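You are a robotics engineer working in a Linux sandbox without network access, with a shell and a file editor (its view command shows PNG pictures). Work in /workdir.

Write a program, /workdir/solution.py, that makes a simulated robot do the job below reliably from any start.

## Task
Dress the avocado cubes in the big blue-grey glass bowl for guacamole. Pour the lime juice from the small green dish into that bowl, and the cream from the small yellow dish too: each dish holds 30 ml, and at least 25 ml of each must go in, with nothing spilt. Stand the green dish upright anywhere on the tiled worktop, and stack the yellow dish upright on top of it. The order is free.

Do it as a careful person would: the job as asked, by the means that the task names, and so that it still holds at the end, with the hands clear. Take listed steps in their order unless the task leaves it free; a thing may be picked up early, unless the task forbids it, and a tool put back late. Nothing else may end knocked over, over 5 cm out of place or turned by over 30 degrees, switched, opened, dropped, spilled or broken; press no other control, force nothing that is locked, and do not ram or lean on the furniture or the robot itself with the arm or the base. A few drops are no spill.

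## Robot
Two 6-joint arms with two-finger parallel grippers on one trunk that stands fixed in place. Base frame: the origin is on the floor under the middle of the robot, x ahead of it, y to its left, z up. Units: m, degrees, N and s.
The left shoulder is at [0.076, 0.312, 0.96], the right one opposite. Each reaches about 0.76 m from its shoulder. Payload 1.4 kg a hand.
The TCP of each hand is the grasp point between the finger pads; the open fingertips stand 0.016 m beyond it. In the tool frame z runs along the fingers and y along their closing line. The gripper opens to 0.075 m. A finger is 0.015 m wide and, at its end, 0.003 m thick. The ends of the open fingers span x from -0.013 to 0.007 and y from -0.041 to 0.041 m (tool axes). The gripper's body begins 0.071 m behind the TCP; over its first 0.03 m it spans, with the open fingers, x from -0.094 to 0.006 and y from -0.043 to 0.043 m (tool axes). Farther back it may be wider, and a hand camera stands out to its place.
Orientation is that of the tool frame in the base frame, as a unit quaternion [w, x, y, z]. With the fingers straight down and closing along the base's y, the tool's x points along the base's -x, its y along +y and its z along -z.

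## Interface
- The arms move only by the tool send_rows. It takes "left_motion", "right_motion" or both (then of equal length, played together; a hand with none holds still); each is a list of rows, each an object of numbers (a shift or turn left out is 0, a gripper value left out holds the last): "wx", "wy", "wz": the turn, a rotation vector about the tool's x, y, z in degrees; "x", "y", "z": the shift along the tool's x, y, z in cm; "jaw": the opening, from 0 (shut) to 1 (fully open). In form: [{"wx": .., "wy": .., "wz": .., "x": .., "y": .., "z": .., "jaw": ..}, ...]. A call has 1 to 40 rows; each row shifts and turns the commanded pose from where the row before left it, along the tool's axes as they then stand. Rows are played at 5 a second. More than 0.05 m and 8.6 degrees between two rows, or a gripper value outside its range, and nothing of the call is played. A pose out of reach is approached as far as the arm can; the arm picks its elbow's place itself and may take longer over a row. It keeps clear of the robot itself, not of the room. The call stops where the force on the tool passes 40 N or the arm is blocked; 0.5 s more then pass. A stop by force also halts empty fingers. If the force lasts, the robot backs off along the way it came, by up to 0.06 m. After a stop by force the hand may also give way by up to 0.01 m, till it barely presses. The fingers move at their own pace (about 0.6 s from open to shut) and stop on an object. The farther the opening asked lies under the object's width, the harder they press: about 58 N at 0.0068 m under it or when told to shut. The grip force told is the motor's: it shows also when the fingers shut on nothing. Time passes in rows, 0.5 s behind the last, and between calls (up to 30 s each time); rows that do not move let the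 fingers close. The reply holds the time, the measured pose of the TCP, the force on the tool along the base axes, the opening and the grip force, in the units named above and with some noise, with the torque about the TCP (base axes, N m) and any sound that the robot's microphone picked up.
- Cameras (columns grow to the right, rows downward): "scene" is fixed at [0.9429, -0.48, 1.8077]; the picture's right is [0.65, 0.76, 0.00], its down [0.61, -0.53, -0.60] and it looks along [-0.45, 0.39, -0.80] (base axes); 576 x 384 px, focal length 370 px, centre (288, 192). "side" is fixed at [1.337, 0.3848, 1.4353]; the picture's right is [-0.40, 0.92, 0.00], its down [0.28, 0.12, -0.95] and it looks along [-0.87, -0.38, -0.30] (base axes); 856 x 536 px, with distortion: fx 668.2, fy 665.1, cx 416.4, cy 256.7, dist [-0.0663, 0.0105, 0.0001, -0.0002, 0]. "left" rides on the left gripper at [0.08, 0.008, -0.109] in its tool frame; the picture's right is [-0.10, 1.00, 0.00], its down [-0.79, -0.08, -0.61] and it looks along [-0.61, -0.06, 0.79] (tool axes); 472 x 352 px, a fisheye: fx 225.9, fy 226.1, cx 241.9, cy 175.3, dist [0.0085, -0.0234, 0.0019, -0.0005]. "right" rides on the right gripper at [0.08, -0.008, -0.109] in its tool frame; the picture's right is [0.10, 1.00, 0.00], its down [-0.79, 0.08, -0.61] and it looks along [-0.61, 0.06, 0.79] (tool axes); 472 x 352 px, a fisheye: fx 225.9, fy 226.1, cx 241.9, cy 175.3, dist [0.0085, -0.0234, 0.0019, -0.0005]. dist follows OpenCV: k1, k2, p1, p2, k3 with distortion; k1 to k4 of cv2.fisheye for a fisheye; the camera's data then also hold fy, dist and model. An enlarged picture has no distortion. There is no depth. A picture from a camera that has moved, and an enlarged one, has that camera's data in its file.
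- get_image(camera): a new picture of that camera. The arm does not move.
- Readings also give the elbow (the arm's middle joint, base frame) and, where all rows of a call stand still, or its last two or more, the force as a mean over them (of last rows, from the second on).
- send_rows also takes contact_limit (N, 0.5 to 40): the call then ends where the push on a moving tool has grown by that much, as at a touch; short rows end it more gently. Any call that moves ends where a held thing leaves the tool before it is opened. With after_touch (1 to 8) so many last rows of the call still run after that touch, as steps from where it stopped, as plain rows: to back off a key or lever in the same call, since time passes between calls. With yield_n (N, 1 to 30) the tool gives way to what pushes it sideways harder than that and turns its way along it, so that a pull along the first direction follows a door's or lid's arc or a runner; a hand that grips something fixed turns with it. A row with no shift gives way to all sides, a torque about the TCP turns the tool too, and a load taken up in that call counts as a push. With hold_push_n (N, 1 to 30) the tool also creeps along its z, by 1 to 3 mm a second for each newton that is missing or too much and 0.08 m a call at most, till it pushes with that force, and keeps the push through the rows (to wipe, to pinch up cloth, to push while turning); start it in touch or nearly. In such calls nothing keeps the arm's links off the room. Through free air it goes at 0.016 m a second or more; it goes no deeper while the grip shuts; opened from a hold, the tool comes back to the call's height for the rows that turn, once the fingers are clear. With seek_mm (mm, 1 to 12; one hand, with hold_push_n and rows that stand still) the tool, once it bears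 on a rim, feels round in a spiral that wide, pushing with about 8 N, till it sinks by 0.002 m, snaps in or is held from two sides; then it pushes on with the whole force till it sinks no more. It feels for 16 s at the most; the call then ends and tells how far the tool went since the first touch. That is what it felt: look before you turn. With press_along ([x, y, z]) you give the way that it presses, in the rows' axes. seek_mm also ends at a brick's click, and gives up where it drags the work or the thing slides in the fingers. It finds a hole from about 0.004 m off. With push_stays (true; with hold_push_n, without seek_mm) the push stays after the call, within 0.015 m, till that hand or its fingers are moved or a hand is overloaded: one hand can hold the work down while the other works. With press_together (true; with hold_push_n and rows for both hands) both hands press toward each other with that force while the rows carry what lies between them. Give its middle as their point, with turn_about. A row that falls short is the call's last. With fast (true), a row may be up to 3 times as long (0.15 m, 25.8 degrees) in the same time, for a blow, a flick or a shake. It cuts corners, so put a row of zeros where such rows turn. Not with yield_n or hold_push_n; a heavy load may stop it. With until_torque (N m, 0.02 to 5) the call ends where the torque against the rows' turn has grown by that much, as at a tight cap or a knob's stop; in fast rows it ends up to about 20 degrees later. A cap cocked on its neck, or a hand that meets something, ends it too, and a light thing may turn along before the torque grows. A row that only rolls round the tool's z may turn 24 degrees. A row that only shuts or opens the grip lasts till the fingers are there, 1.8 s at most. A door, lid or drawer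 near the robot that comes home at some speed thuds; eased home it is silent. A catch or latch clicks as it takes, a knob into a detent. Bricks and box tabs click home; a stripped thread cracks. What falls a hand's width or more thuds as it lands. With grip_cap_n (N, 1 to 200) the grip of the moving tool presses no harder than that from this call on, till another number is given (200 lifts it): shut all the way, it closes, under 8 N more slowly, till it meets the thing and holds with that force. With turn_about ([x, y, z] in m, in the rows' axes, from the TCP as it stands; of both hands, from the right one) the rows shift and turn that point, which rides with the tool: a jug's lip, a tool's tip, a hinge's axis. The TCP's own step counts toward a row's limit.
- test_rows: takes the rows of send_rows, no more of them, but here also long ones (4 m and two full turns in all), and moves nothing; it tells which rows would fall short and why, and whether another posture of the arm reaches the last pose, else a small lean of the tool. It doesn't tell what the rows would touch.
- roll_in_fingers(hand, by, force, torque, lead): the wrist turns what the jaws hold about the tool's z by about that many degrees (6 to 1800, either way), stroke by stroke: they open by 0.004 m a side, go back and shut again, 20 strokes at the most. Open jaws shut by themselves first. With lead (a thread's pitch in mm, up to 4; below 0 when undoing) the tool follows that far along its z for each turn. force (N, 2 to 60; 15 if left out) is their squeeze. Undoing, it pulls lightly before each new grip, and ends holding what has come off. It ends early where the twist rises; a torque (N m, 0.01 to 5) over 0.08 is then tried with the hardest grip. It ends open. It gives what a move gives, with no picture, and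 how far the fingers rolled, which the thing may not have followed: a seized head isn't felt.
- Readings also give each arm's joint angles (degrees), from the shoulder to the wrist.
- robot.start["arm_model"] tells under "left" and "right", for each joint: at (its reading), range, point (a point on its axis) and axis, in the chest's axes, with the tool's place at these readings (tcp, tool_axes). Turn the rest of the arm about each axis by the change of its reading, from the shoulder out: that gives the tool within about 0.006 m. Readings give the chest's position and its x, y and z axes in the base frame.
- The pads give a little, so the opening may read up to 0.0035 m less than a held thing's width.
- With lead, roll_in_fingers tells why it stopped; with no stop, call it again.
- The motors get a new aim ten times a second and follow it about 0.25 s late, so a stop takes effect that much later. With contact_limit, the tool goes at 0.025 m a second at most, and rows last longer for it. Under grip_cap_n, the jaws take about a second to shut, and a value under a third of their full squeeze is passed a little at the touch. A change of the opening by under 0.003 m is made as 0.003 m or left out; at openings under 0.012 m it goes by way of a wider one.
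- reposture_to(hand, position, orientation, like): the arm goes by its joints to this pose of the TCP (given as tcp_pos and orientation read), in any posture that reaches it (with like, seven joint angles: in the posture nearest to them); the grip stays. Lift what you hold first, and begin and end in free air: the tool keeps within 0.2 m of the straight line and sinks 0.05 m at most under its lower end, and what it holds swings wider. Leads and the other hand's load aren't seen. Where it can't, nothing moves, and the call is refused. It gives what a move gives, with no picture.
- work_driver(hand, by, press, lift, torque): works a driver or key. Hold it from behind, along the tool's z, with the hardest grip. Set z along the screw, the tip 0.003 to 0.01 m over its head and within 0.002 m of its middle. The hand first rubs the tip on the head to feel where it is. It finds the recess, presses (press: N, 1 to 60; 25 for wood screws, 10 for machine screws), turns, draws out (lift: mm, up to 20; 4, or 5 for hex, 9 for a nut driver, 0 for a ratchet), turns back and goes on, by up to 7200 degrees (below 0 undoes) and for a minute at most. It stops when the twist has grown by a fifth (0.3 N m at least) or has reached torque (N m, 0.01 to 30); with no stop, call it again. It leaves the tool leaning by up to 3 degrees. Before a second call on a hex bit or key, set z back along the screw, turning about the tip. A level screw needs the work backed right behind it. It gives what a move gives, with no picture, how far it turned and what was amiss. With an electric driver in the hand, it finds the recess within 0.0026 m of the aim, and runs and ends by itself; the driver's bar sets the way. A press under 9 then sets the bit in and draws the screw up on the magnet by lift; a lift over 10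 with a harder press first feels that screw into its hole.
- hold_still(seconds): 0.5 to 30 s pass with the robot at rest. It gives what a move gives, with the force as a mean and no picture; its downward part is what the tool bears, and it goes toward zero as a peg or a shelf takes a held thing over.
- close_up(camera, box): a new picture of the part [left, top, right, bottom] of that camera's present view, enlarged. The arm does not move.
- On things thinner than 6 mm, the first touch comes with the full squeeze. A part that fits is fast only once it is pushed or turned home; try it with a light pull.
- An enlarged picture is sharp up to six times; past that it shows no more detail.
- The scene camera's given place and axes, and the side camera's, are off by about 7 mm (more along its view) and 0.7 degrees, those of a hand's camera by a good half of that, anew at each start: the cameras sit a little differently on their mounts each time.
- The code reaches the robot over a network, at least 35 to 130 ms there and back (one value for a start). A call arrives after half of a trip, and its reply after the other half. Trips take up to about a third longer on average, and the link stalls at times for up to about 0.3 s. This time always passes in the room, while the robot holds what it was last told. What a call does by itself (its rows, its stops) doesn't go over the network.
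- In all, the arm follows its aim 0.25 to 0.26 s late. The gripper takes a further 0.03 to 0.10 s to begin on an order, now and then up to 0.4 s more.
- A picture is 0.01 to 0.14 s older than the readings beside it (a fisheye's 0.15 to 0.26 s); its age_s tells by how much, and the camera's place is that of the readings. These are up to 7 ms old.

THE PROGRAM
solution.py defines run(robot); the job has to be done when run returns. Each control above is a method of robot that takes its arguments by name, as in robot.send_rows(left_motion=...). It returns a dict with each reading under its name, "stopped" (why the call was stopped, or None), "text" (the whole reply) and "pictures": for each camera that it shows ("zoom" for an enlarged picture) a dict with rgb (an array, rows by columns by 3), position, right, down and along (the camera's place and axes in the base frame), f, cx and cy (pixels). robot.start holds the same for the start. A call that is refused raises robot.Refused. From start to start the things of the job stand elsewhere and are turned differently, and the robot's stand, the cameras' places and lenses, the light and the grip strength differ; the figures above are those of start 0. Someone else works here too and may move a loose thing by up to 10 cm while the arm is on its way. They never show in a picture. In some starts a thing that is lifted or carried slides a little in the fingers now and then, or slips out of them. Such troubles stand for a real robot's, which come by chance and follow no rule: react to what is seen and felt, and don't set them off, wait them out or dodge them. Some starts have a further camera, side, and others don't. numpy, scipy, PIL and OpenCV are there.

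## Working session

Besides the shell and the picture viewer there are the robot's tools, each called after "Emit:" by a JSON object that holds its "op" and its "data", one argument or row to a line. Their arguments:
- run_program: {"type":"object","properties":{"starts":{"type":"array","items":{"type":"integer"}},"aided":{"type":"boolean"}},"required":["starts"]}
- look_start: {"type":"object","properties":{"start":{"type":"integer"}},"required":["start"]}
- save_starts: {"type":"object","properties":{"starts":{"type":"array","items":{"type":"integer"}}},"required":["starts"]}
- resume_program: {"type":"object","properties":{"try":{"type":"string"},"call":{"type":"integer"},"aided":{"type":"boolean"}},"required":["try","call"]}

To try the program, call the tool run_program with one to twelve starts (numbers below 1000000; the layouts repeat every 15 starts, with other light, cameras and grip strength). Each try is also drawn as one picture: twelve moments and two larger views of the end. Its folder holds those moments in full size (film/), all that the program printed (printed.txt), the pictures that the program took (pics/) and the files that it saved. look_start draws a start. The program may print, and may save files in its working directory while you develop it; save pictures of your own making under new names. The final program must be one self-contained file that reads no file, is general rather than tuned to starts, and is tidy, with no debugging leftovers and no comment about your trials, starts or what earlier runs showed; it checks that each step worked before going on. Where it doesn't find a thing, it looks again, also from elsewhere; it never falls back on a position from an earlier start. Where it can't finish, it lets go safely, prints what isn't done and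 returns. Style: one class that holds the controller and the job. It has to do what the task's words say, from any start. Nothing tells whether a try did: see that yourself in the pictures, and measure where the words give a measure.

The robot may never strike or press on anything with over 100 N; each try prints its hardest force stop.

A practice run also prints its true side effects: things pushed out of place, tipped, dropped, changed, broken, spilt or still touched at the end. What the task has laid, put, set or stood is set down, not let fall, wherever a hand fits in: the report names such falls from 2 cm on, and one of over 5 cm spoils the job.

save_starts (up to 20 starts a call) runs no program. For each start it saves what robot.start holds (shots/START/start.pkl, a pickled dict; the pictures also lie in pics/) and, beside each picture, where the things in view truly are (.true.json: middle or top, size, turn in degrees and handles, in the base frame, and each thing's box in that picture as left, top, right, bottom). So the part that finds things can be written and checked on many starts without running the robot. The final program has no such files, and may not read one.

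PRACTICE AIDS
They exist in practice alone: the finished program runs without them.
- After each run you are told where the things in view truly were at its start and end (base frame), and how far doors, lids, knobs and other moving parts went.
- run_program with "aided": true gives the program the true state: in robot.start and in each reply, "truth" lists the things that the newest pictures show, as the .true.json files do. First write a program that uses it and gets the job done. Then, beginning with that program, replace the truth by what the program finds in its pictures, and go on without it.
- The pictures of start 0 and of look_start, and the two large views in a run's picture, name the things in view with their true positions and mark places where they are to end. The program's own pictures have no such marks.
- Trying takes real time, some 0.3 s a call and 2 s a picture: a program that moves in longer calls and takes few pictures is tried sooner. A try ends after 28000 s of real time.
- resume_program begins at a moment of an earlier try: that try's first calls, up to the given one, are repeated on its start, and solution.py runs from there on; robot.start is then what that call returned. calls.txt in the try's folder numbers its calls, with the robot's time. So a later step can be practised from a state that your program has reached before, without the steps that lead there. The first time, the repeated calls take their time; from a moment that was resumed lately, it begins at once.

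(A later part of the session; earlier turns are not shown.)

Emit:
{"op": "run_program", "data": {
  "starts": [300,301,302,303,304,305,306,307,308,309,310,311],
  "aided": false
}}

```text
start 300: the program ran to its end; ended at 187 s after 106 calls; force stops 0; side effects: none; picture: runs/023_start300/film.png
truly, at the start (base frame, m): dish of lime juice middle [0.581, -0.25, 0.933], turned -173.0 degrees; blue glass mixing bowl middle [0.543, -0.031, 0.964], turned 90.0 degrees; tiled worktop top [0.88, -0.23, 0.91], turned 90.0 degrees; dish of chopped cilantro middle [0.691, -0.345, 0.933], turned -95.0 degrees; scored avocado cube middle [0.42, 0.396, 0.955], turned 12.0 degrees; scored avocado cube middle [0.421, 0.366, 0.956], turned 12.0 degrees; steel tablespoon middle [0.395, -0.047, 0.918], turned -84.0 degrees; scored avocado cube middle [0.443, 0.401, 0.953], turned 12.0 degrees; part-spooned avocado half middle [0.443, 0.387, 0.954], turned 12.0 degrees; scored avocado cube middle [0.459, 0.448, 0.952], turned -5.0 degrees; scored avocado cube middle [0.442, 0.369, 0.955], turned 12.0 degrees; scored avocado cube middle [0.411, 0.328, 0.954], turned 2.0 degrees; scored avocado cube middle [0.462, 0.47, 0.95], turned -5.0 degrees; avocado cube middle [0.53, -0.085, 0.923], turned 87.0 degrees; scored avocado cube middle [0.407, 0.297, 0.955], turned 2.0 degrees; avocado cube middle [0.554, -0.098, 0.935], turned 92.0 degrees
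truly, at the end (base frame, m): dish of lime juice middle [0.581, -0.245, 0.933], turned -175.0 degrees; blue glass mixing bowl middle [0.543, -0.031, 0.964], turned 90.0 degrees; tiled worktop top [0.88, -0.23, 0.91], turned 90.0 degrees; dish of chopped cilantro middle [0.583, -0.243, 0.979], turned -83.0 degrees; scored avocado cube middle [0.42, 0.396, 0.955], turned 12.0 degrees; scored avocado cube middle [0.421, 0.366, 0.956], turned 12.0 degrees; scored avocado cube middle [0.443, 0.401, 0.953], turned 12.0 degrees; part-spooned avocado half middle [0.443, 0.387, 0.954], turned 12.0 degrees; scored avocado cube middle [0.459, 0.448, 0.952], turned -5.0 degrees; scored avocado cube middle [0.442, 0.369, 0.955], turned 12.0 degrees; scored avocado cube middle [0.411, 0.328, 0.954], turned 2.0 degrees; scored avocado cube middle [0.462, 0.47, 0.95], turned -5.0 degrees; scored avocado cube middle [0.407, 0.297, 0.955], turned 2.0 degrees; scored avocado cube middle [0.481, 0.445, 0.952], turned -5.0 degrees; scored avocado cube middle [0.437, 0.328, 0.952], turned 2.0 degrees; small avocado half middle [0.482, 0.459, 0.95], turned -5.0 degrees
Done: both dishes are poured, and the yellow one stands on the green one.

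start 301: the program ran to its end; ended at 180 s after 99 calls; force stops 0; side effects: none; picture: runs/023_start301/film.png
truly, at the start (base frame, m): dish of lime juice middle [0.6, -0.23, 0.933], turned 90.0 degrees; blue glass mixing bowl middle [0.543, -0.031, 0.964], turned 90.0 degrees; tiled worktop top [0.88, -0.23, 0.91], turned 90.0 degrees; dish of chopped cilantro middle [0.601, -0.342, 0.933], turned -87.0 degrees; scored avocado cube middle [0.42, 0.396, 0.955], turned 12.0 degrees; scored avocado cube middle [0.421, 0.366, 0.956], turned 12.0 degrees; scored avocado cube middle [0.443, 0.401, 0.953], turned 12.0 degrees; steel tablespoon middle [0.395, -0.047, 0.918], turned -84.0 degrees; part-spooned avocado half middle [0.443, 0.387, 0.954], turned 12.0 degrees; scored avocado cube middle [0.411, 0.328, 0.954], turned 2.0 degrees; scored avocado cube middle [0.442, 0.369, 0.955], turned 12.0 degrees; scored avocado cube middle [0.459, 0.448, 0.952], turned -5.0 degrees; scored avocado cube middle [0.462, 0.47, 0.95], turned -5.0 degrees; scored avocado cube middle [0.407, 0.297, 0.955], turned 2.0 degrees; avocado cube middle [0.53, -0.085, 0.923], turned 87.0 degrees; scored avocado cube middle [0.437, 0.328, 0.952], turned 2.0 degrees
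truly, at the end (base frame, m): dish of lime juice middle [0.553, -0.222, 0.933], turned 105.0 degrees; blue glass mixing bowl middle [0.543, -0.031, 0.964], turned 90.0 degrees; tiled worktop top [0.88, -0.23, 0.91], turned 90.0 degrees; dish of chopped cilantro middle [0.556, -0.224, 0.979], turned -91.0 degrees; scored avocado cube middle [0.42, 0.396, 0.955], turned 12.0 degrees; scored avocado cube middle [0.421, 0.366, 0.956], turned 12.0 degrees; scored avocado cube middle [0.443, 0.401, 0.953], turned 12.0 degrees; part-spooned avocado half middle [0.443, 0.387, 0.954], turned 12.0 degrees; scored avocado cube middle [0.411, 0.328, 0.954], turned 2.0 degrees; scored avocado cube middle [0.442, 0.369, 0.955], turned 12.0 degrees; scored avocado cube middle [0.459, 0.448, 0.952], turned -5.0 degrees; scored avocado cube middle [0.462, 0.47, 0.95], turned -5.0 degrees; scored avocado cube middle [0.407, 0.297, 0.955], turned 2.0 degrees; scored avocado cube middle [0.437, 0.328, 0.952], turned 2.0 degrees; scored avocado cube middle [0.481, 0.445, 0.952], turned -5.0 degrees; small avocado half middle [0.482, 0.459, 0.95], turned -5.0 degrees
Done: both dishes are poured, and the yellow one stands on the green one.

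start 302: the program ran to its end; ended at 179 s after 100 calls; force stops 0; side effects: none; picture: runs/023_start302/film.png
truly, at the start (base frame, m): dish of lime juice middle [0.665, -0.222, 0.933], turned 98.0 degrees; blue glass mixing bowl middle [0.543, -0.031, 0.964], turned 90.0 degrees; tiled worktop top [0.88, -0.23, 0.91], turned 90.0 degrees; dish of chopped cilantro middle [0.633, -0.343, 0.933], turned -98.0 degrees; scored avocado cube middle [0.42, 0.396, 0.955], turned 12.0 degrees; scored avocado cube middle [0.421, 0.366, 0.956], turned 12.0 degrees; scored avocado cube middle [0.443, 0.401, 0.953], turned 12.0 degrees; part-spooned avocado half middle [0.443, 0.387, 0.954], turned 12.0 degrees; steel tablespoon middle [0.395, -0.047, 0.918], turned -84.0 degrees; scored avocado cube middle [0.411, 0.328, 0.954], turned 2.0 degrees; scored avocado cube middle [0.442, 0.369, 0.955], turned 12.0 degrees; scored avocado cube middle [0.459, 0.448, 0.952], turned -5.0 degrees; scored avocado cube middle [0.462, 0.47, 0.95], turned -5.0 degrees; scored avocado cube middle [0.407, 0.297, 0.955], turned 2.0 degrees; scored avocado cube middle [0.437, 0.328, 0.952], turned 2.0 degrees; scored avocado cube middle [0.481, 0.445, 0.952], turned -5.0 degrees
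truly, at the end (base frame, m): dish of lime juice middle [0.599, -0.232, 0.933], turned 104.0 degrees; blue glass mixing bowl middle [0.543, -0.031, 0.964], turned 90.0 degrees; tiled worktop top [0.88, -0.23, 0.91], turned 90.0 degrees; dish of chopped cilantro middle [0.6, -0.232, 0.979], turned -102.0 degrees; scored avocado cube middle [0.42, 0.396, 0.955], turned 12.0 degrees; scored avocado cube middle [0.421, 0.366, 0.956], turned 12.0 degrees; scored avocado cube middle [0.443, 0.401, 0.953], turned 12.0 degrees; part-spooned avocado half middle [0.443, 0.387, 0.954], turned 12.0 degrees; scored avocado cube middle [0.411, 0.328, 0.954], turned 2.0 degrees; scored avocado cube middle [0.442, 0.369, 0.955], turned 12.0 degrees; scored avocado cube middle [0.459, 0.448, 0.952], turned -5.0 degrees; scored avocado cube middle [0.462, 0.47, 0.95], turned -5.0 degrees; scored avocado cube middle [0.407, 0.297, 0.955], turned 2.0 degrees; scored avocado cube middle [0.437, 0.328, 0.952], turned 2.0 degrees; scored avocado cube middle [0.481, 0.445, 0.952], turned -5.0 degrees; small avocado half middle [0.482, 0.459, 0.95], turned -5.0 degrees
Done: both dishes are poured, and the yellow one stands on the green one.

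start 303: the program ran to its end; ended at 178 s after 100 calls; force stops 0; side effects: none; picture: runs/023_start303/film.png
truly, at the start (base frame, m): dish of lime juice middle [0.582, -0.324, 0.933], turned 118.0 degrees; blue glass mixing bowl middle [0.543, -0.131, 0.964], turned 90.0 degrees; tiled worktop top [0.88, -0.33, 0.91], turned 90.0 degrees; dish of chopped cilantro middle [0.655, -0.458, 0.933], turned 0.0 degrees; steel tablespoon middle [0.395, -0.147, 0.918], turned -84.0 degrees; scored avocado cube middle [0.42, 0.296, 0.955], turned 12.0 degrees; scored avocado cube middle [0.421, 0.266, 0.956], turned 12.0 degrees; scored avocado cube middle [0.443, 0.301, 0.953], turned 12.0 degrees; scored avocado cube middle [0.459, 0.348, 0.952], turned -5.0 degrees; scored avocado cube middle [0.462, 0.37, 0.95], turned -5.0 degrees; part-spooned avocado half middle [0.443, 0.287, 0.954], turned 12.0 degrees; scored avocado cube middle [0.442, 0.269, 0.955], turned 12.0 degrees; small avocado half middle [0.482, 0.359, 0.95], turned -5.0 degrees; scored avocado cube middle [0.483, 0.371, 0.949], turned -5.0 degrees; scored avocado cube middle [0.481, 0.345, 0.952], turned -5.0 degrees; scored avocado cube middle [0.411, 0.228, 0.954], turned 2.0 degrees
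truly, at the end (base frame, m): dish of lime juice middle [0.539, -0.352, 0.933], turned 113.0 degrees; blue glass mixing bowl middle [0.543, -0.131, 0.964], turned 90.0 degrees; tiled worktop top [0.88, -0.33, 0.91], turned 90.0 degrees; dish of chopped cilantro middle [0.541, -0.352, 0.979], turned 24.0 degrees; scored avocado cube middle [0.42, 0.296, 0.955], turned 12.0 degrees; scored avocado cube middle [0.421, 0.266, 0.956], turned 12.0 degrees; scored avocado cube middle [0.443, 0.301, 0.953], turned 12.0 degrees; scored avocado cube middle [0.459, 0.348, 0.952], turned -5.0 degrees; scored avocado cube middle [0.462, 0.37, 0.95], turned -5.0 degrees; part-spooned avocado half middle [0.443, 0.287, 0.954], turned 12.0 degrees; scored avocado cube middle [0.442, 0.269, 0.955], turned 12.0 degrees; small avocado half middle [0.482, 0.359, 0.95], turned -5.0 degrees; scored avocado cube middle [0.483, 0.371, 0.949], turned -5.0 degrees; scored avocado cube middle [0.481, 0.345, 0.952], turned -5.0 degrees; scored avocado cube middle [0.411, 0.228, 0.954], turned 2.0 degrees; scored avocado cube middle [0.504, 0.369, 0.951], turned -5.0 degrees
Done: both dishes are poured, and the yellow one stands on the green one.

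start 304: the program ran to its end; ended at 181 s after 96 calls; force stops 0; side effects: none; picture: runs/023_start304/film.png
truly, at the start (base frame, m): dish of lime juice middle [0.6, -0.18, 0.933], turned 90.0 degrees; blue glass mixing bowl middle [0.543, 0.019, 0.964], turned 90.0 degrees; tiled worktop top [0.88, -0.18, 0.91], turned 90.0 degrees; dish of chopped cilantro middle [0.671, -0.295, 0.933], turned -76.0 degrees; scored avocado cube middle [0.421, 0.416, 0.956], turned 12.0 degrees; scored avocado cube middle [0.42, 0.446, 0.955], turned 12.0 degrees; scored avocado cube middle [0.411, 0.378, 0.954], turned 2.0 degrees; scored avocado cube middle [0.407, 0.347, 0.955], turned 2.0 degrees; part-spooned avocado half middle [0.443, 0.437, 0.954], turned 12.0 degrees; scored avocado cube middle [0.442, 0.419, 0.955], turned 12.0 degrees; scored avocado cube middle [0.443, 0.451, 0.953], turned 12.0 degrees; part-spooned avocado half middle [0.433, 0.363, 0.953], turned 2.0 degrees; scored avocado cube middle [0.437, 0.378, 0.952], turned 2.0 degrees; scored avocado cube middle [0.431, 0.347, 0.954], turned 2.0 degrees; scored avocado cube middle [0.459, 0.498, 0.952], turned -5.0 degrees; small avocado half middle [0.482, 0.509, 0.95], turned -5.0 degrees
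truly, at the end (base frame, m): dish of lime juice middle [0.603, -0.179, 0.933], turned 88.0 degrees; blue glass mixing bowl middle [0.543, 0.019, 0.964], turned 90.0 degrees; tiled worktop top [0.88, -0.18, 0.91], turned 90.0 degrees; dish of chopped cilantro middle [0.606, -0.179, 0.979], turned -64.0 degrees; scored avocado cube middle [0.421, 0.416, 0.956], turned 12.0 degrees; scored avocado cube middle [0.42, 0.446, 0.955], turned 12.0 degrees; scored avocado cube middle [0.411, 0.378, 0.954], turned 2.0 degrees; scored avocado cube middle [0.407, 0.347, 0.955], turned 2.0 degrees; part-spooned avocado half middle [0.443, 0.437, 0.954], turned 12.0 degrees; scored avocado cube middle [0.442, 0.419, 0.955], turned 12.0 degrees; scored avocado cube middle [0.443, 0.451, 0.953], turned 12.0 degrees; part-spooned avocado half middle [0.433, 0.363, 0.953], turned 2.0 degrees; scored avocado cube middle [0.437, 0.378, 0.952], turned 2.0 degrees; scored avocado cube middle [0.431, 0.347, 0.954], turned 2.0 degrees; scored avocado cube middle [0.459, 0.498, 0.952], turned -5.0 degrees; small avocado half middle [0.482, 0.509, 0.95], turned -5.0 degrees
Done: both dishes are poured, and the yellow one stands on the green one.

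start 305: the program ran to its end; ended at 209 s after 119 calls; force stops 0; side effects: none; picture: runs/023_start305/film.png
truly, at the start (base frame, m): dish of lime juice middle [0.6, -0.23, 0.933], turned 90.0 degrees; blue glass mixing bowl middle [0.543, -0.031, 0.964], turned 90.0 degrees; tiled worktop top [0.88, -0.23, 0.91], turned 90.0 degrees; dish of chopped cilantro middle [0.726, -0.286, 0.933], turned 114.0 degrees; scored avocado cube middle [0.42, 0.396, 0.955], turned 12.0 degrees; scored avocado cube middle [0.421, 0.366, 0.956], turned 12.0 degrees; scored avocado cube middle [0.443, 0.401, 0.953], turned 12.0 degrees; part-spooned avocado half middle [0.443, 0.387, 0.954], turned 12.0 degrees; scored avocado cube middle [0.411, 0.328, 0.954], turned 2.0 degrees; scored avocado cube middle [0.442, 0.369, 0.955], turned 12.0 degrees; scored avocado cube middle [0.459, 0.448, 0.952], turned -5.0 degrees; scored avocado cube middle [0.462, 0.47, 0.95], turned -5.0 degrees; steel tablespoon middle [0.395, -0.047, 0.918], turned -84.0 degrees; scored avocado cube middle [0.407, 0.297, 0.955], turned 2.0 degrees; scored avocado cube middle [0.437, 0.328, 0.952], turned 2.0 degrees; part-spooned avocado half middle [0.433, 0.313, 0.953], turned 2.0 degrees
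truly, at the end (base frame, m): dish of lime juice middle [0.558, -0.251, 0.933], turned 84.0 degrees; blue glass mixing bowl middle [0.543, -0.031, 0.964], turned 90.0 degrees; tiled worktop top [0.88, -0.23, 0.91], turned 90.0 degrees; dish of chopped cilantro middle [0.561, -0.25, 0.979], turned 114.0 degrees; scored avocado cube middle [0.42, 0.396, 0.955], turned 12.0 degrees; scored avocado cube middle [0.421, 0.366, 0.956], turned 12.0 degrees; scored avocado cube middle [0.443, 0.401, 0.953], turned 12.0 degrees; part-spooned avocado half middle [0.443, 0.387, 0.954], turned 12.0 degrees; scored avocado cube middle [0.411, 0.328, 0.954], turned 2.0 degrees; scored avocado cube middle [0.442, 0.369, 0.955], turned 12.0 degrees; scored avocado cube middle [0.459, 0.448, 0.952], turned -5.0 degrees; scored avocado cube middle [0.462, 0.47, 0.95], turned -5.0 degrees; scored avocado cube middle [0.407, 0.297, 0.955], turned 2.0 degrees; scored avocado cube middle [0.437, 0.328, 0.952], turned 2.0 degrees; part-spooned avocado half middle [0.433, 0.313, 0.953], turned 2.0 degrees; scored avocado cube middle [0.481, 0.445, 0.952], turned -5.0 degrees
Setback: the green dish is not in the fingers
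Done: both dishes are poured, and the yellow one stands on the green one.

start 306: the program ran to its end; ended at 235 s after 137 calls; force stops 0; side effects: none; picture: runs/023_start306/film.png
truly, at the start (base frame, m): dish of lime juice middle [0.6, -0.33, 0.933], turned 90.0 degrees; blue glass mixing bowl middle [0.543, -0.131, 0.964], turned 90.0 degrees; tiled worktop top [0.88, -0.33, 0.91], turned 90.0 degrees; dish of chopped cilantro middle [0.736, -0.353, 0.933], turned -40.0 degrees; steel tablespoon middle [0.395, -0.147, 0.918], turned -84.0 degrees; scored avocado cube middle [0.42, 0.296, 0.955], turned 12.0 degrees; scored avocado cube middle [0.421, 0.266, 0.956], turned 12.0 degrees; scored avocado cube middle [0.443, 0.301, 0.953], turned 12.0 degrees; scored avocado cube middle [0.459, 0.348, 0.952], turned -5.0 degrees; scored avocado cube middle [0.462, 0.37, 0.95], turned -5.0 degrees; part-spooned avocado half middle [0.443, 0.287, 0.954], turned 12.0 degrees; scored avocado cube middle [0.442, 0.269, 0.955], turned 12.0 degrees; small avocado half middle [0.482, 0.359, 0.95], turned -5.0 degrees; scored avocado cube middle [0.483, 0.371, 0.949], turned -5.0 degrees; scored avocado cube middle [0.481, 0.345, 0.952], turned -5.0 degrees; scored avocado cube middle [0.411, 0.228, 0.954], turned 2.0 degrees
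truly, at the end (base frame, m): dish of lime juice middle [0.574, -0.401, 0.933], turned 90.0 degrees; blue glass mixing bowl middle [0.543, -0.131, 0.964], turned 90.0 degrees; tiled worktop top [0.88, -0.33, 0.91], turned 90.0 degrees; dish of chopped cilantro middle [0.571, -0.4, 0.979], turned -55.0 degrees; scored avocado cube middle [0.42, 0.296, 0.955], turned 12.0 degrees; scored avocado cube middle [0.421, 0.266, 0.956], turned 12.0 degrees; scored avocado cube middle [0.443, 0.301, 0.953], turned 12.0 degrees; scored avocado cube middle [0.459, 0.348, 0.952], turned -5.0 degrees; scored avocado cube middle [0.462, 0.37, 0.95], turned -5.0 degrees; part-spooned avocado half middle [0.443, 0.287, 0.954], turned 12.0 degrees; scored avocado cube middle [0.442, 0.269, 0.955], turned 12.0 degrees; small avocado half middle [0.482, 0.359, 0.95], turned -5.0 degrees; scored avocado cube middle [0.483, 0.371, 0.949], turned -5.0 degrees; scored avocado cube middle [0.481, 0.345, 0.952], turned -5.0 degrees; scored avocado cube middle [0.411, 0.228, 0.954], turned 2.0 degrees; scored avocado cube middle [0.504, 0.369, 0.951], turned -5.0 degrees
Setback: the yellow dish is not in the fingers
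Setback: the yellow dish is not in the fingers
Done: both dishes are poured, and the yellow one stands on the green one.

start 307: the program ran to its end; ended at 189 s after 109 calls; force stops 0; side effects: none; picture: runs/023_start307/film.png
truly, at the start (base frame, m): dish of lime juice middle [0.586, -0.392, 0.933], turned -92.0 degrees; blue glass mixing bowl middle [0.543, -0.131, 0.964], turned 90.0 degrees; tiled worktop top [0.88, -0.33, 0.91], turned 90.0 degrees; dish of chopped cilantro middle [0.729, -0.376, 0.933], turned -34.0 degrees; steel tablespoon middle [0.395, -0.147, 0.918], turned -84.0 degrees; scored avocado cube middle [0.42, 0.296, 0.955], turned 12.0 degrees; scored avocado cube middle [0.421, 0.266, 0.956], turned 12.0 degrees; scored avocado cube middle [0.443, 0.301, 0.953], turned 12.0 degrees; scored avocado cube middle [0.459, 0.348, 0.952], turned -5.0 degrees; part-spooned avocado half middle [0.443, 0.287, 0.954], turned 12.0 degrees; scored avocado cube middle [0.442, 0.269, 0.955], turned 12.0 degrees; small avocado half middle [0.482, 0.359, 0.95], turned -5.0 degrees; scored avocado cube middle [0.483, 0.371, 0.949], turned -5.0 degrees; scored avocado cube middle [0.411, 0.228, 0.954], turned 2.0 degrees; scored avocado cube middle [0.504, 0.369, 0.951], turned -5.0 degrees; scored avocado cube middle [0.437, 0.228, 0.952], turned 2.0 degrees
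truly, at the end (base frame, m): dish of lime juice middle [0.594, -0.454, 0.933], turned -97.0 degrees; blue glass mixing bowl middle [0.543, -0.131, 0.964], turned 90.0 degrees; tiled worktop top [0.88, -0.33, 0.91], turned 90.0 degrees; dish of chopped cilantro middle [0.596, -0.453, 0.979], turned -19.0 degrees; scored avocado cube middle [0.42, 0.296, 0.955], turned 12.0 degrees; scored avocado cube middle [0.421, 0.266, 0.956], turned 12.0 degrees; scored avocado cube middle [0.443, 0.301, 0.953], turned 12.0 degrees; scored avocado cube middle [0.459, 0.348, 0.952], turned -5.0 degrees; part-spooned avocado half middle [0.443, 0.287, 0.954], turned 12.0 degrees; scored avocado cube middle [0.442, 0.269, 0.955], turned 12.0 degrees; small avocado half middle [0.482, 0.359, 0.95], turned -5.0 degrees; scored avocado cube middle [0.483, 0.371, 0.949], turned -5.0 degrees; scored avocado cube middle [0.411, 0.228, 0.954], turned 2.0 degrees; scored avocado cube middle [0.504, 0.369, 0.951], turned -5.0 degrees; scored avocado cube middle [0.437, 0.228, 0.952], turned 2.0 degrees; scored avocado cube middle [0.407, 0.197, 0.955], turned 2.0 degrees
Done: both dishes are poured, and the yellow one stands on the green one.

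start 308: the program ran to its end; ended at 180 s after 105 calls; force stops 0; side effects: none; picture: runs/023_start308/film.png
truly, at the start (base frame, m): dish of lime juice middle [0.59, -0.212, 0.933], turned 176.0 degrees; blue glass mixing bowl middle [0.543, -0.031, 0.964], turned 90.0 degrees; tiled worktop top [0.88, -0.23, 0.91], turned 90.0 degrees; dish of chopped cilantro middle [0.728, -0.33, 0.933], turned 162.0 degrees; scored avocado cube middle [0.42, 0.396, 0.955], turned 12.0 degrees; scored avocado cube middle [0.421, 0.366, 0.956], turned 12.0 degrees; scored avocado cube middle [0.443, 0.401, 0.953], turned 12.0 degrees; part-spooned avocado half middle [0.443, 0.387, 0.954], turned 12.0 degrees; scored avocado cube middle [0.411, 0.328, 0.954], turned 2.0 degrees; scored avocado cube middle [0.442, 0.369, 0.955], turned 12.0 degrees; scored avocado cube middle [0.459, 0.448, 0.952], turned -5.0 degrees; steel tablespoon middle [0.395, -0.047, 0.918], turned -84.0 degrees; scored avocado cube middle [0.407, 0.297, 0.955], turned 2.0 degrees; scored avocado cube middle [0.437, 0.328, 0.952], turned 2.0 degrees; scored avocado cube middle [0.481, 0.445, 0.952], turned -5.0 degrees; part-spooned avocado half middle [0.433, 0.313, 0.953], turned 2.0 degrees
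truly, at the end (base frame, m): dish of lime juice middle [0.582, -0.249, 0.933], turned 174.0 degrees; blue glass mixing bowl middle [0.543, -0.031, 0.964], turned 90.0 degrees; tiled worktop top [0.88, -0.23, 0.91], turned 90.0 degrees; dish of chopped cilantro middle [0.58, -0.248, 0.979], turned 170.0 degrees; scored avocado cube middle [0.42, 0.396, 0.955], turned 12.0 degrees; scored avocado cube middle [0.421, 0.366, 0.956], turned 12.0 degrees; scored avocado cube middle [0.443, 0.401, 0.953], turned 12.0 degrees; part-spooned avocado half middle [0.443, 0.387, 0.954], turned 12.0 degrees; scored avocado cube middle [0.411, 0.328, 0.954], turned 2.0 degrees; scored avocado cube middle [0.442, 0.369, 0.955], turned 12.0 degrees; scored avocado cube middle [0.459, 0.448, 0.952], turned -5.0 degrees; scored avocado cube middle [0.407, 0.297, 0.955], turned 2.0 degrees; scored avocado cube middle [0.437, 0.328, 0.952], turned 2.0 degrees; scored avocado cube middle [0.481, 0.445, 0.952], turned -5.0 degrees; part-spooned avocado half middle [0.433, 0.313, 0.953], turned 2.0 degrees; small avocado half middle [0.482, 0.459, 0.95], turned -5.0 degrees
Done: both dishes are poured, and the yellow one stands on the green one.

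start 309: the program ran to its end; ended at 173 s after 94 calls; force stops 0; side effects: none; picture: runs/023_start309/film.png
truly, at the start (base frame, m): dish of lime juice middle [0.628, -0.33, 0.933], turned 178.0 degrees; blue glass mixing bowl middle [0.543, -0.131, 0.964], turned 90.0 degrees; tiled worktop top [0.88, -0.33, 0.91], turned 90.0 degrees; dish of chopped cilantro middle [0.646, -0.442, 0.933], turned 77.0 degrees; steel tablespoon middle [0.395, -0.147, 0.918], turned -84.0 degrees; avocado cube middle [0.493, -0.162, 0.928], turned 97.0 degrees; avocado cube middle [0.53, -0.185, 0.923], turned 87.0 degrees; scored avocado cube middle [0.462, 0.37, 0.95], turned -5.0 degrees; scored avocado cube middle [0.42, 0.296, 0.955], turned 12.0 degrees; scored avocado cube middle [0.459, 0.348, 0.952], turned -5.0 degrees; avocado cube middle [0.525, -0.152, 0.935], turned 115.0 degrees; avocado cube middle [0.514, -0.133, 0.936], turned 93.0 degrees; scored avocado cube middle [0.443, 0.301, 0.953], turned 12.0 degrees; avocado cube middle [0.554, -0.198, 0.935], turned 92.0 degrees; scored avocado cube middle [0.421, 0.266, 0.956], turned 12.0 degrees; scored avocado cube middle [0.483, 0.371, 0.949], turned -5.0 degrees
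truly, at the end (base frame, m): dish of lime juice middle [0.597, -0.328, 0.933], turned -155.0 degrees; blue glass mixing bowl middle [0.543, -0.131, 0.964], turned 90.0 degrees; tiled worktop top [0.88, -0.33, 0.91], turned 90.0 degrees; dish of chopped cilantro middle [0.596, -0.329, 0.979], turned 74.0 degrees; scored avocado cube middle [0.462, 0.37, 0.95], turned -5.0 degrees; steel tablespoon middle [0.395, -0.147, 0.918], turned -84.0 degrees; scored avocado cube middle [0.42, 0.296, 0.955], turned 12.0 degrees; scored avocado cube middle [0.459, 0.348, 0.952], turned -5.0 degrees; scored avocado cube middle [0.443, 0.301, 0.953], turned 12.0 degrees; scored avocado cube middle [0.421, 0.266, 0.956], turned 12.0 degrees; scored avocado cube middle [0.483, 0.371, 0.949], turned -5.0 degrees; small avocado half middle [0.482, 0.359, 0.95], turned -5.0 degrees; scored avocado cube middle [0.481, 0.345, 0.952], turned -5.0 degrees; part-spooned avocado half middle [0.443, 0.287, 0.954], turned 12.0 degrees; avocado cube middle [0.493, -0.161, 0.927], turned 97.0 degrees; scored avocado cube middle [0.442, 0.269, 0.955], turned 12.0 degrees
Done: both dishes are poured, and the yellow one stands on the green one.

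start 310: the program ran to its end; ended at 178 s after 100 calls; force stops 0; side effects: none; picture: runs/023_start310/film.png
truly, at the start (base frame, m): dish of lime juice middle [0.6, -0.23, 0.933], turned 90.0 degrees; blue glass mixing bowl middle [0.543, -0.031, 0.964], turned 90.0 degrees; tiled worktop top [0.88, -0.23, 0.91], turned 90.0 degrees; dish of chopped cilantro middle [0.671, -0.345, 0.933], turned 17.0 degrees; scored avocado cube middle [0.42, 0.396, 0.955], turned 12.0 degrees; scored avocado cube middle [0.421, 0.366, 0.956], turned 12.0 degrees; scored avocado cube middle [0.443, 0.401, 0.953], turned 12.0 degrees; steel tablespoon middle [0.395, -0.047, 0.918], turned -84.0 degrees; part-spooned avocado half middle [0.443, 0.387, 0.954], turned 12.0 degrees; scored avocado cube middle [0.459, 0.448, 0.952], turned -5.0 degrees; scored avocado cube middle [0.442, 0.369, 0.955], turned 12.0 degrees; scored avocado cube middle [0.411, 0.328, 0.954], turned 2.0 degrees; scored avocado cube middle [0.462, 0.47, 0.95], turned -5.0 degrees; avocado cube middle [0.53, -0.085, 0.923], turned 87.0 degrees; scored avocado cube middle [0.407, 0.297, 0.955], turned 2.0 degrees; avocado cube middle [0.493, -0.062, 0.928], turned 97.0 degrees
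truly, at the end (base frame, m): dish of lime juice middle [0.586, -0.24, 0.933], turned 84.0 degrees; blue glass mixing bowl middle [0.543, -0.031, 0.964], turned 90.0 degrees; tiled worktop top [0.88, -0.23, 0.91], turned 90.0 degrees; dish of chopped cilantro middle [0.588, -0.239, 0.979], turned 26.0 degrees; scored avocado cube middle [0.42, 0.396, 0.955], turned 12.0 degrees; scored avocado cube middle [0.421, 0.366, 0.956], turned 12.0 degrees; scored avocado cube middle [0.443, 0.401, 0.953], turned 12.0 degrees; part-spooned avocado half middle [0.443, 0.387, 0.954], turned 12.0 degrees; scored avocado cube middle [0.459, 0.448, 0.952], turned -5.0 degrees; scored avocado cube middle [0.442, 0.369, 0.955], turned 12.0 degrees; scored avocado cube middle [0.411, 0.328, 0.954], turned 2.0 degrees; scored avocado cube middle [0.462, 0.47, 0.95], turned -5.0 degrees; scored avocado cube middle [0.407, 0.297, 0.955], turned 2.0 degrees; scored avocado cube middle [0.481, 0.445, 0.952], turned -5.0 degrees; small avocado half middle [0.482, 0.459, 0.95], turned -5.0 degrees; scored avocado cube middle [0.437, 0.328, 0.952], turned 2.0 degrees
Done: both dishes are poured, and the yellow one stands on the green one.

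start 311: the program ran to its end; ended at 177 s after 100 calls; force stops 0; side effects: none; picture: runs/023_start311/film.png
truly, at the start (base frame, m): dish of lime juice middle [0.6, -0.23, 0.933], turned 90.0 degrees; blue glass mixing bowl middle [0.543, -0.031, 0.964], turned 90.0 degrees; tiled worktop top [0.88, -0.23, 0.91], turned 90.0 degrees; dish of chopped cilantro middle [0.661, -0.338, 0.933], turned -176.0 degrees; scored avocado cube middle [0.42, 0.396, 0.955], turned 12.0 degrees; scored avocado cube middle [0.421, 0.366, 0.956], turned 12.0 degrees; scored avocado cube middle [0.443, 0.401, 0.953], turned 12.0 degrees; part-spooned avocado half middle [0.443, 0.387, 0.954], turned 12.0 degrees; scored avocado cube middle [0.411, 0.328, 0.954], turned 2.0 degrees; scored avocado cube middle [0.442, 0.369, 0.955], turned 12.0 degrees; scored avocado cube middle [0.459, 0.448, 0.952], turned -5.0 degrees; scored avocado cube middle [0.462, 0.47, 0.95], turned -5.0 degrees; steel tablespoon middle [0.395, -0.047, 0.918], turned -84.0 degrees; scored avocado cube middle [0.407, 0.297, 0.955], turned 2.0 degrees; scored avocado cube middle [0.437, 0.328, 0.952], turned 2.0 degrees; part-spooned avocado half middle [0.433, 0.313, 0.953], turned 2.0 degrees
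truly, at the end (base frame, m): dish of lime juice middle [0.557, -0.243, 0.933], turned 87.0 degrees; blue glass mixing bowl middle [0.543, -0.031, 0.964], turned 90.0 degrees; tiled worktop top [0.88, -0.23, 0.91], turned 90.0 degrees; dish of chopped cilantro middle [0.561, -0.241, 0.979], turned -177.0 degrees; scored avocado cube middle [0.42, 0.396, 0.955], turned 12.0 degrees; scored avocado cube middle [0.421, 0.366, 0.956], turned 12.0 degrees; scored avocado cube middle [0.443, 0.401, 0.953], turned 12.0 degrees; part-spooned avocado half middle [0.443, 0.387, 0.954], turned 12.0 degrees; scored avocado cube middle [0.411, 0.328, 0.954], turned 2.0 degrees; scored avocado cube middle [0.442, 0.369, 0.955], turned 12.0 degrees; scored avocado cube middle [0.459, 0.448, 0.952], turned -5.0 degrees; scored avocado cube middle [0.462, 0.47, 0.95], turned -5.0 degrees; scored avocado cube middle [0.407, 0.297, 0.955], turned 2.0 degrees; scored avocado cube middle [0.437, 0.328, 0.952], turned 2.0 degrees; part-spooned avocado half middle [0.433, 0.313, 0.953], turned 2.0 degrees; scored avocado cube middle [0.481, 0.445, 0.952], turned -5.0 degrees
Done: both dishes are poured, and the yellow one stands on the green one.
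```

Emit:
{"op": "run_program", "data": {
  "starts": [312,313,314],
  "aided": false
}}

```text
start 312: the program ran to its end; ended at 182 s after 105 calls; force stops 0; side effects: none; picture: runs/024_start312/film.png
truly, at the start (base frame, m): dish of lime juice middle [0.633, -0.329, 0.933], turned -1.0 degrees; blue glass mixing bowl middle [0.543, -0.131, 0.964], turned 90.0 degrees; tiled worktop top [0.88, -0.33, 0.91], turned 90.0 degrees; dish of chopped cilantro middle [0.712, -0.441, 0.933], turned -100.0 degrees; steel tablespoon middle [0.395, -0.147, 0.918], turned -84.0 degrees; scored avocado cube middle [0.42, 0.296, 0.955], turned 12.0 degrees; scored avocado cube middle [0.421, 0.266, 0.956], turned 12.0 degrees; scored avocado cube middle [0.443, 0.301, 0.953], turned 12.0 degrees; scored avocado cube middle [0.459, 0.348, 0.952], turned -5.0 degrees; part-spooned avocado half middle [0.443, 0.287, 0.954], turned 12.0 degrees; scored avocado cube middle [0.442, 0.269, 0.955], turned 12.0 degrees; small avocado half middle [0.482, 0.359, 0.95], turned -5.0 degrees; scored avocado cube middle [0.483, 0.371, 0.949], turned -5.0 degrees; scored avocado cube middle [0.411, 0.228, 0.954], turned 2.0 degrees; scored avocado cube middle [0.437, 0.228, 0.952], turned 2.0 degrees; scored avocado cube middle [0.407, 0.197, 0.955], turned 2.0 degrees
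truly, at the end (base frame, m): dish of lime juice middle [0.6, -0.349, 0.933], turned 0.0 degrees; blue glass mixing bowl middle [0.543, -0.131, 0.964], turned 90.0 degrees; tiled worktop top [0.88, -0.33, 0.91], turned 90.0 degrees; dish of chopped cilantro middle [0.603, -0.347, 0.979], turned -80.0 degrees; scored avocado cube middle [0.42, 0.296, 0.955], turned 12.0 degrees; scored avocado cube middle [0.421, 0.266, 0.956], turned 12.0 degrees; scored avocado cube middle [0.443, 0.301, 0.953], turned 12.0 degrees; scored avocado cube middle [0.459, 0.348, 0.952], turned -5.0 degrees; part-spooned avocado half middle [0.443, 0.287, 0.954], turned 12.0 degrees; scored avocado cube middle [0.442, 0.269, 0.955], turned 12.0 degrees; small avocado half middle [0.482, 0.359, 0.95], turned -5.0 degrees; scored avocado cube middle [0.483, 0.371, 0.949], turned -5.0 degrees; scored avocado cube middle [0.411, 0.228, 0.954], turned 2.0 degrees; scored avocado cube middle [0.504, 0.369, 0.951], turned -5.0 degrees; scored avocado cube middle [0.437, 0.228, 0.952], turned 2.0 degrees; scored avocado cube middle [0.407, 0.197, 0.955], turned 2.0 degrees
Done: both dishes are poured, and the yellow one stands on the green one.

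start 313: the program ran to its end; ended at 168 s after 95 calls; force stops 0; side effects: none; picture: runs/024_start313/film.png
truly, at the start (base frame, m): dish of lime juice middle [0.55, -0.38, 0.933], turned 90.0 degrees; blue glass mixing bowl middle [0.493, -0.181, 0.964], turned 90.0 degrees; tiled worktop top [0.83, -0.38, 0.91], turned 90.0 degrees; dish of chopped cilantro middle [0.681, -0.434, 0.933], turned 139.0 degrees; scored avocado cube middle [0.37, 0.246, 0.955], turned 12.0 degrees; scored avocado cube middle [0.371, 0.216, 0.956], turned 12.0 degrees; scored avocado cube middle [0.393, 0.251, 0.953], turned 12.0 degrees; scored avocado cube middle [0.409, 0.298, 0.952], turned -5.0 degrees; part-spooned avocado half middle [0.393, 0.237, 0.954], turned 12.0 degrees; scored avocado cube middle [0.412, 0.32, 0.95], turned -5.0 degrees; scored avocado cube middle [0.392, 0.219, 0.955], turned 12.0 degrees; scored avocado cube middle [0.431, 0.295, 0.952], turned -5.0 degrees; small avocado half middle [0.432, 0.309, 0.95], turned -5.0 degrees; scored avocado cube middle [0.433, 0.321, 0.949], turned -5.0 degrees; scored avocado cube middle [0.361, 0.178, 0.954], turned 2.0 degrees; scored avocado cube middle [0.453, 0.299, 0.952], turned -5.0 degrees
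truly, at the end (base frame, m): dish of lime juice middle [0.535, -0.4, 0.933], turned 86.0 degrees; blue glass mixing bowl middle [0.493, -0.181, 0.964], turned 90.0 degrees; tiled worktop top [0.83, -0.38, 0.91], turned 90.0 degrees; dish of chopped cilantro middle [0.536, -0.399, 0.979], turned 134.0 degrees; scored avocado cube middle [0.37, 0.246, 0.955], turned 12.0 degrees; scored avocado cube middle [0.371, 0.216, 0.956], turned 12.0 degrees; scored avocado cube middle [0.393, 0.251, 0.953], turned 12.0 degrees; scored avocado cube middle [0.409, 0.298, 0.952], turned -5.0 degrees; part-spooned avocado half middle [0.393, 0.237, 0.954], turned 12.0 degrees; scored avocado cube middle [0.412, 0.32, 0.95], turned -5.0 degrees; scored avocado cube middle [0.392, 0.219, 0.955], turned 12.0 degrees; scored avocado cube middle [0.431, 0.295, 0.952], turned -5.0 degrees; small avocado half middle [0.432, 0.309, 0.95], turned -5.0 degrees; scored avocado cube middle [0.433, 0.321, 0.949], turned -5.0 degrees; scored avocado cube middle [0.361, 0.178, 0.954], turned 2.0 degrees; scored avocado cube middle [0.453, 0.299, 0.952], turned -5.0 degrees
Done: both dishes are poured, and the yellow one stands on the green one.

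start 314: the program ran to its end; ended at 188 s after 106 calls; force stops 0; side effects: none; picture: runs/024_start314/film.png
truly, at the start (base frame, m): dish of lime juice middle [0.6, -0.23, 0.933], turned 90.0 degrees; blue glass mixing bowl middle [0.543, -0.031, 0.964], turned 90.0 degrees; tiled worktop top [0.88, -0.23, 0.91], turned 90.0 degrees; dish of chopped cilantro middle [0.581, -0.351, 0.933], turned 172.0 degrees; scored avocado cube middle [0.42, 0.396, 0.955], turned 12.0 degrees; scored avocado cube middle [0.421, 0.366, 0.956], turned 12.0 degrees; scored avocado cube middle [0.443, 0.401, 0.953], turned 12.0 degrees; part-spooned avocado half middle [0.443, 0.387, 0.954], turned 12.0 degrees; scored avocado cube middle [0.411, 0.328, 0.954], turned 2.0 degrees; steel tablespoon middle [0.395, -0.047, 0.918], turned -84.0 degrees; scored avocado cube middle [0.442, 0.369, 0.955], turned 12.0 degrees; scored avocado cube middle [0.459, 0.448, 0.952], turned -5.0 degrees; scored avocado cube middle [0.462, 0.47, 0.95], turned -5.0 degrees; scored avocado cube middle [0.407, 0.297, 0.955], turned 2.0 degrees; avocado cube middle [0.53, -0.085, 0.923], turned 87.0 degrees; scored avocado cube middle [0.437, 0.328, 0.952], turned 2.0 degrees
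truly, at the end (base frame, m): dish of lime juice middle [0.613, -0.22, 0.933], turned 108.0 degrees; blue glass mixing bowl middle [0.543, -0.031, 0.964], turned 90.0 degrees; tiled worktop top [0.88, -0.23, 0.91], turned 90.0 degrees; dish of chopped cilantro middle [0.615, -0.22, 0.979], turned 171.0 degrees; scored avocado cube middle [0.42, 0.396, 0.955], turned 12.0 degrees; scored avocado cube middle [0.421, 0.366, 0.956], turned 12.0 degrees; scored avocado cube middle [0.443, 0.401, 0.953], turned 12.0 degrees; part-spooned avocado half middle [0.443, 0.387, 0.954], turned 12.0 degrees; scored avocado cube middle [0.411, 0.328, 0.954], turned 2.0 degrees; scored avocado cube middle [0.442, 0.369, 0.955], turned 12.0 degrees; scored avocado cube middle [0.459, 0.448, 0.952], turned -5.0 degrees; scored avocado cube middle [0.462, 0.47, 0.95], turned -5.0 degrees; scored avocado cube middle [0.407, 0.297, 0.955], turned 2.0 degrees; scored avocado cube middle [0.437, 0.328, 0.952], turned 2.0 degrees; scored avocado cube middle [0.481, 0.445, 0.952], turned -5.0 degrees; small avocado half middle [0.482, 0.459, 0.95], turned -5.0 degrees
Done: both dishes are poured, and the yellow one stands on the green one.
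```

View /workdir/runs/023_start306/film.png

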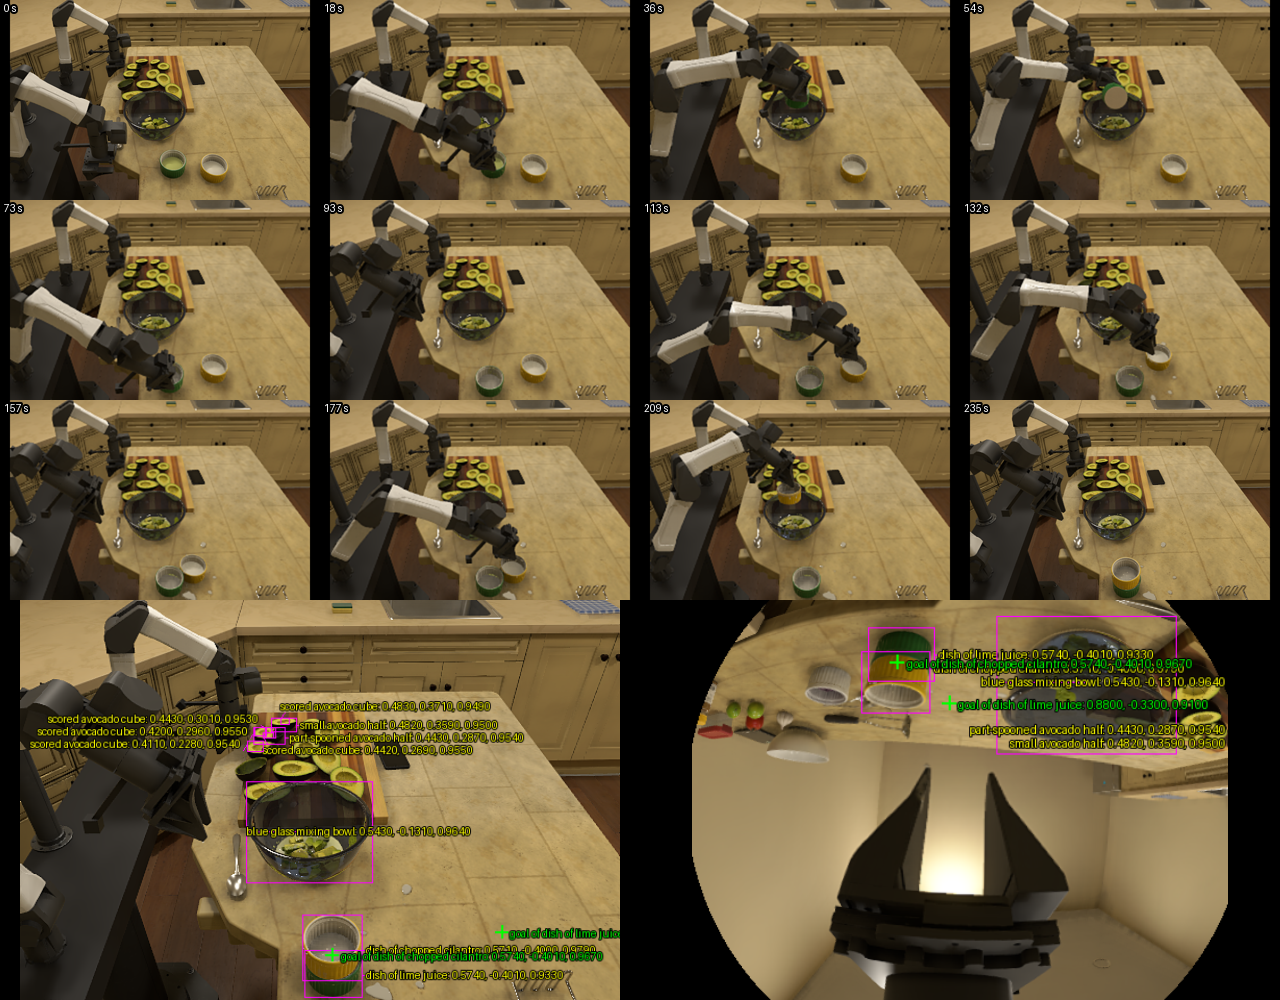

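```bash
cd /workdir && ls runs/023_start306/film; sed -n 58,100p runs/023_start306/calls.txt | tr '\n' ';'; ls runs/023_start306/pics/*_right.png | xargs -n1 basename | tr '\n' ' '; python - <<'E'
from PIL import Image, ImageDraw
import glob
d='runs/023_start306/'
fs=sorted(glob.glob(d+'film/*.png'))
print(Image.open(fs[0]).size)
box=(260,240,560,400)
sel=[fs[i] for i in (5,6,7,8,10,11)]
w,h=660,352
out=Image.new('RGB',(2*w,3*h))
for i,f in enumerate(sel):
    im=Image.open(f).convert('RGB').crop(box).resize((w,h),Image.LANCZOS); ImageDraw.Draw(im).text((4,4),f.split('/')[-1],fill='black'); out.paste(im,(i%2*w,i//2*h))
out.save('view/a.png')
E
```

```text
00_0s.png
01_18s.png
02_36s.png
03_54s.png
04_73s.png
05_93s.png
06_113s.png
07_132s.png
08_157s.png
09_177s.png
10_209s.png
11_235s.png
58 103.7 s send_rows;59 104.8 s send_rows;60 105.8 s send_rows;61 106.9 s hold_still;62 107.0 s get_image;63 109.2 s send_rows;64 110.3 s hold_still;65 110.3 s get_image;66 112.5 s send_rows;67 114.7 s send_rows;68 115.8 s hold_still;69 115.9 s get_image;70 118.7 s send_rows;71 119.5 s send_rows;72 121.3 s send_rows;73 124.3 s send_rows;74 125.4 s hold_still;75 125.5 s get_image;76 131.4 s send_rows;77 132.4 s send_rows;78 133.4 s hold_still;79 133.5 s get_image;80 136.5 s send_rows;81 137.6 s hold_still;82 137.6 s get_image;83 140.0 s send_rows;84 141.0 s send_rows;85 142.0 s hold_still;86 142.1 s get_image;87 144.6 s send_rows;88 146.8 s send_rows;89 147.9 s hold_still;90 148.0 s get_image;91 151.1 s send_rows;92 151.9 s send_rows;93 153.7 s send_rows;94 156.6 s send_rows;95 157.7 s hold_still;96 157.7 s get_image;97 162.8 s send_rows;98 163.9 s hold_still;99 163.9 s get_image;100 167.2 s send_rows;000_right.png 005_right.png 008_right.png 012_right.png 018_right.png 022_right.png 027_right.png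 031_right.png 040_right.png 046_right.png 051_right.png 064_right.png 068_right.png 072_right.png 078_right.png 081_right.png 086_right.png 094_right.png 099_right.png 102_right.png 107_right.png 112_right.png 119_right.png 122_right.png 128_right.png 131_right.png 136_right.png 140_right.png 146_right.png 151_right.png 154_right.png 167_right.png (640, 400)
```

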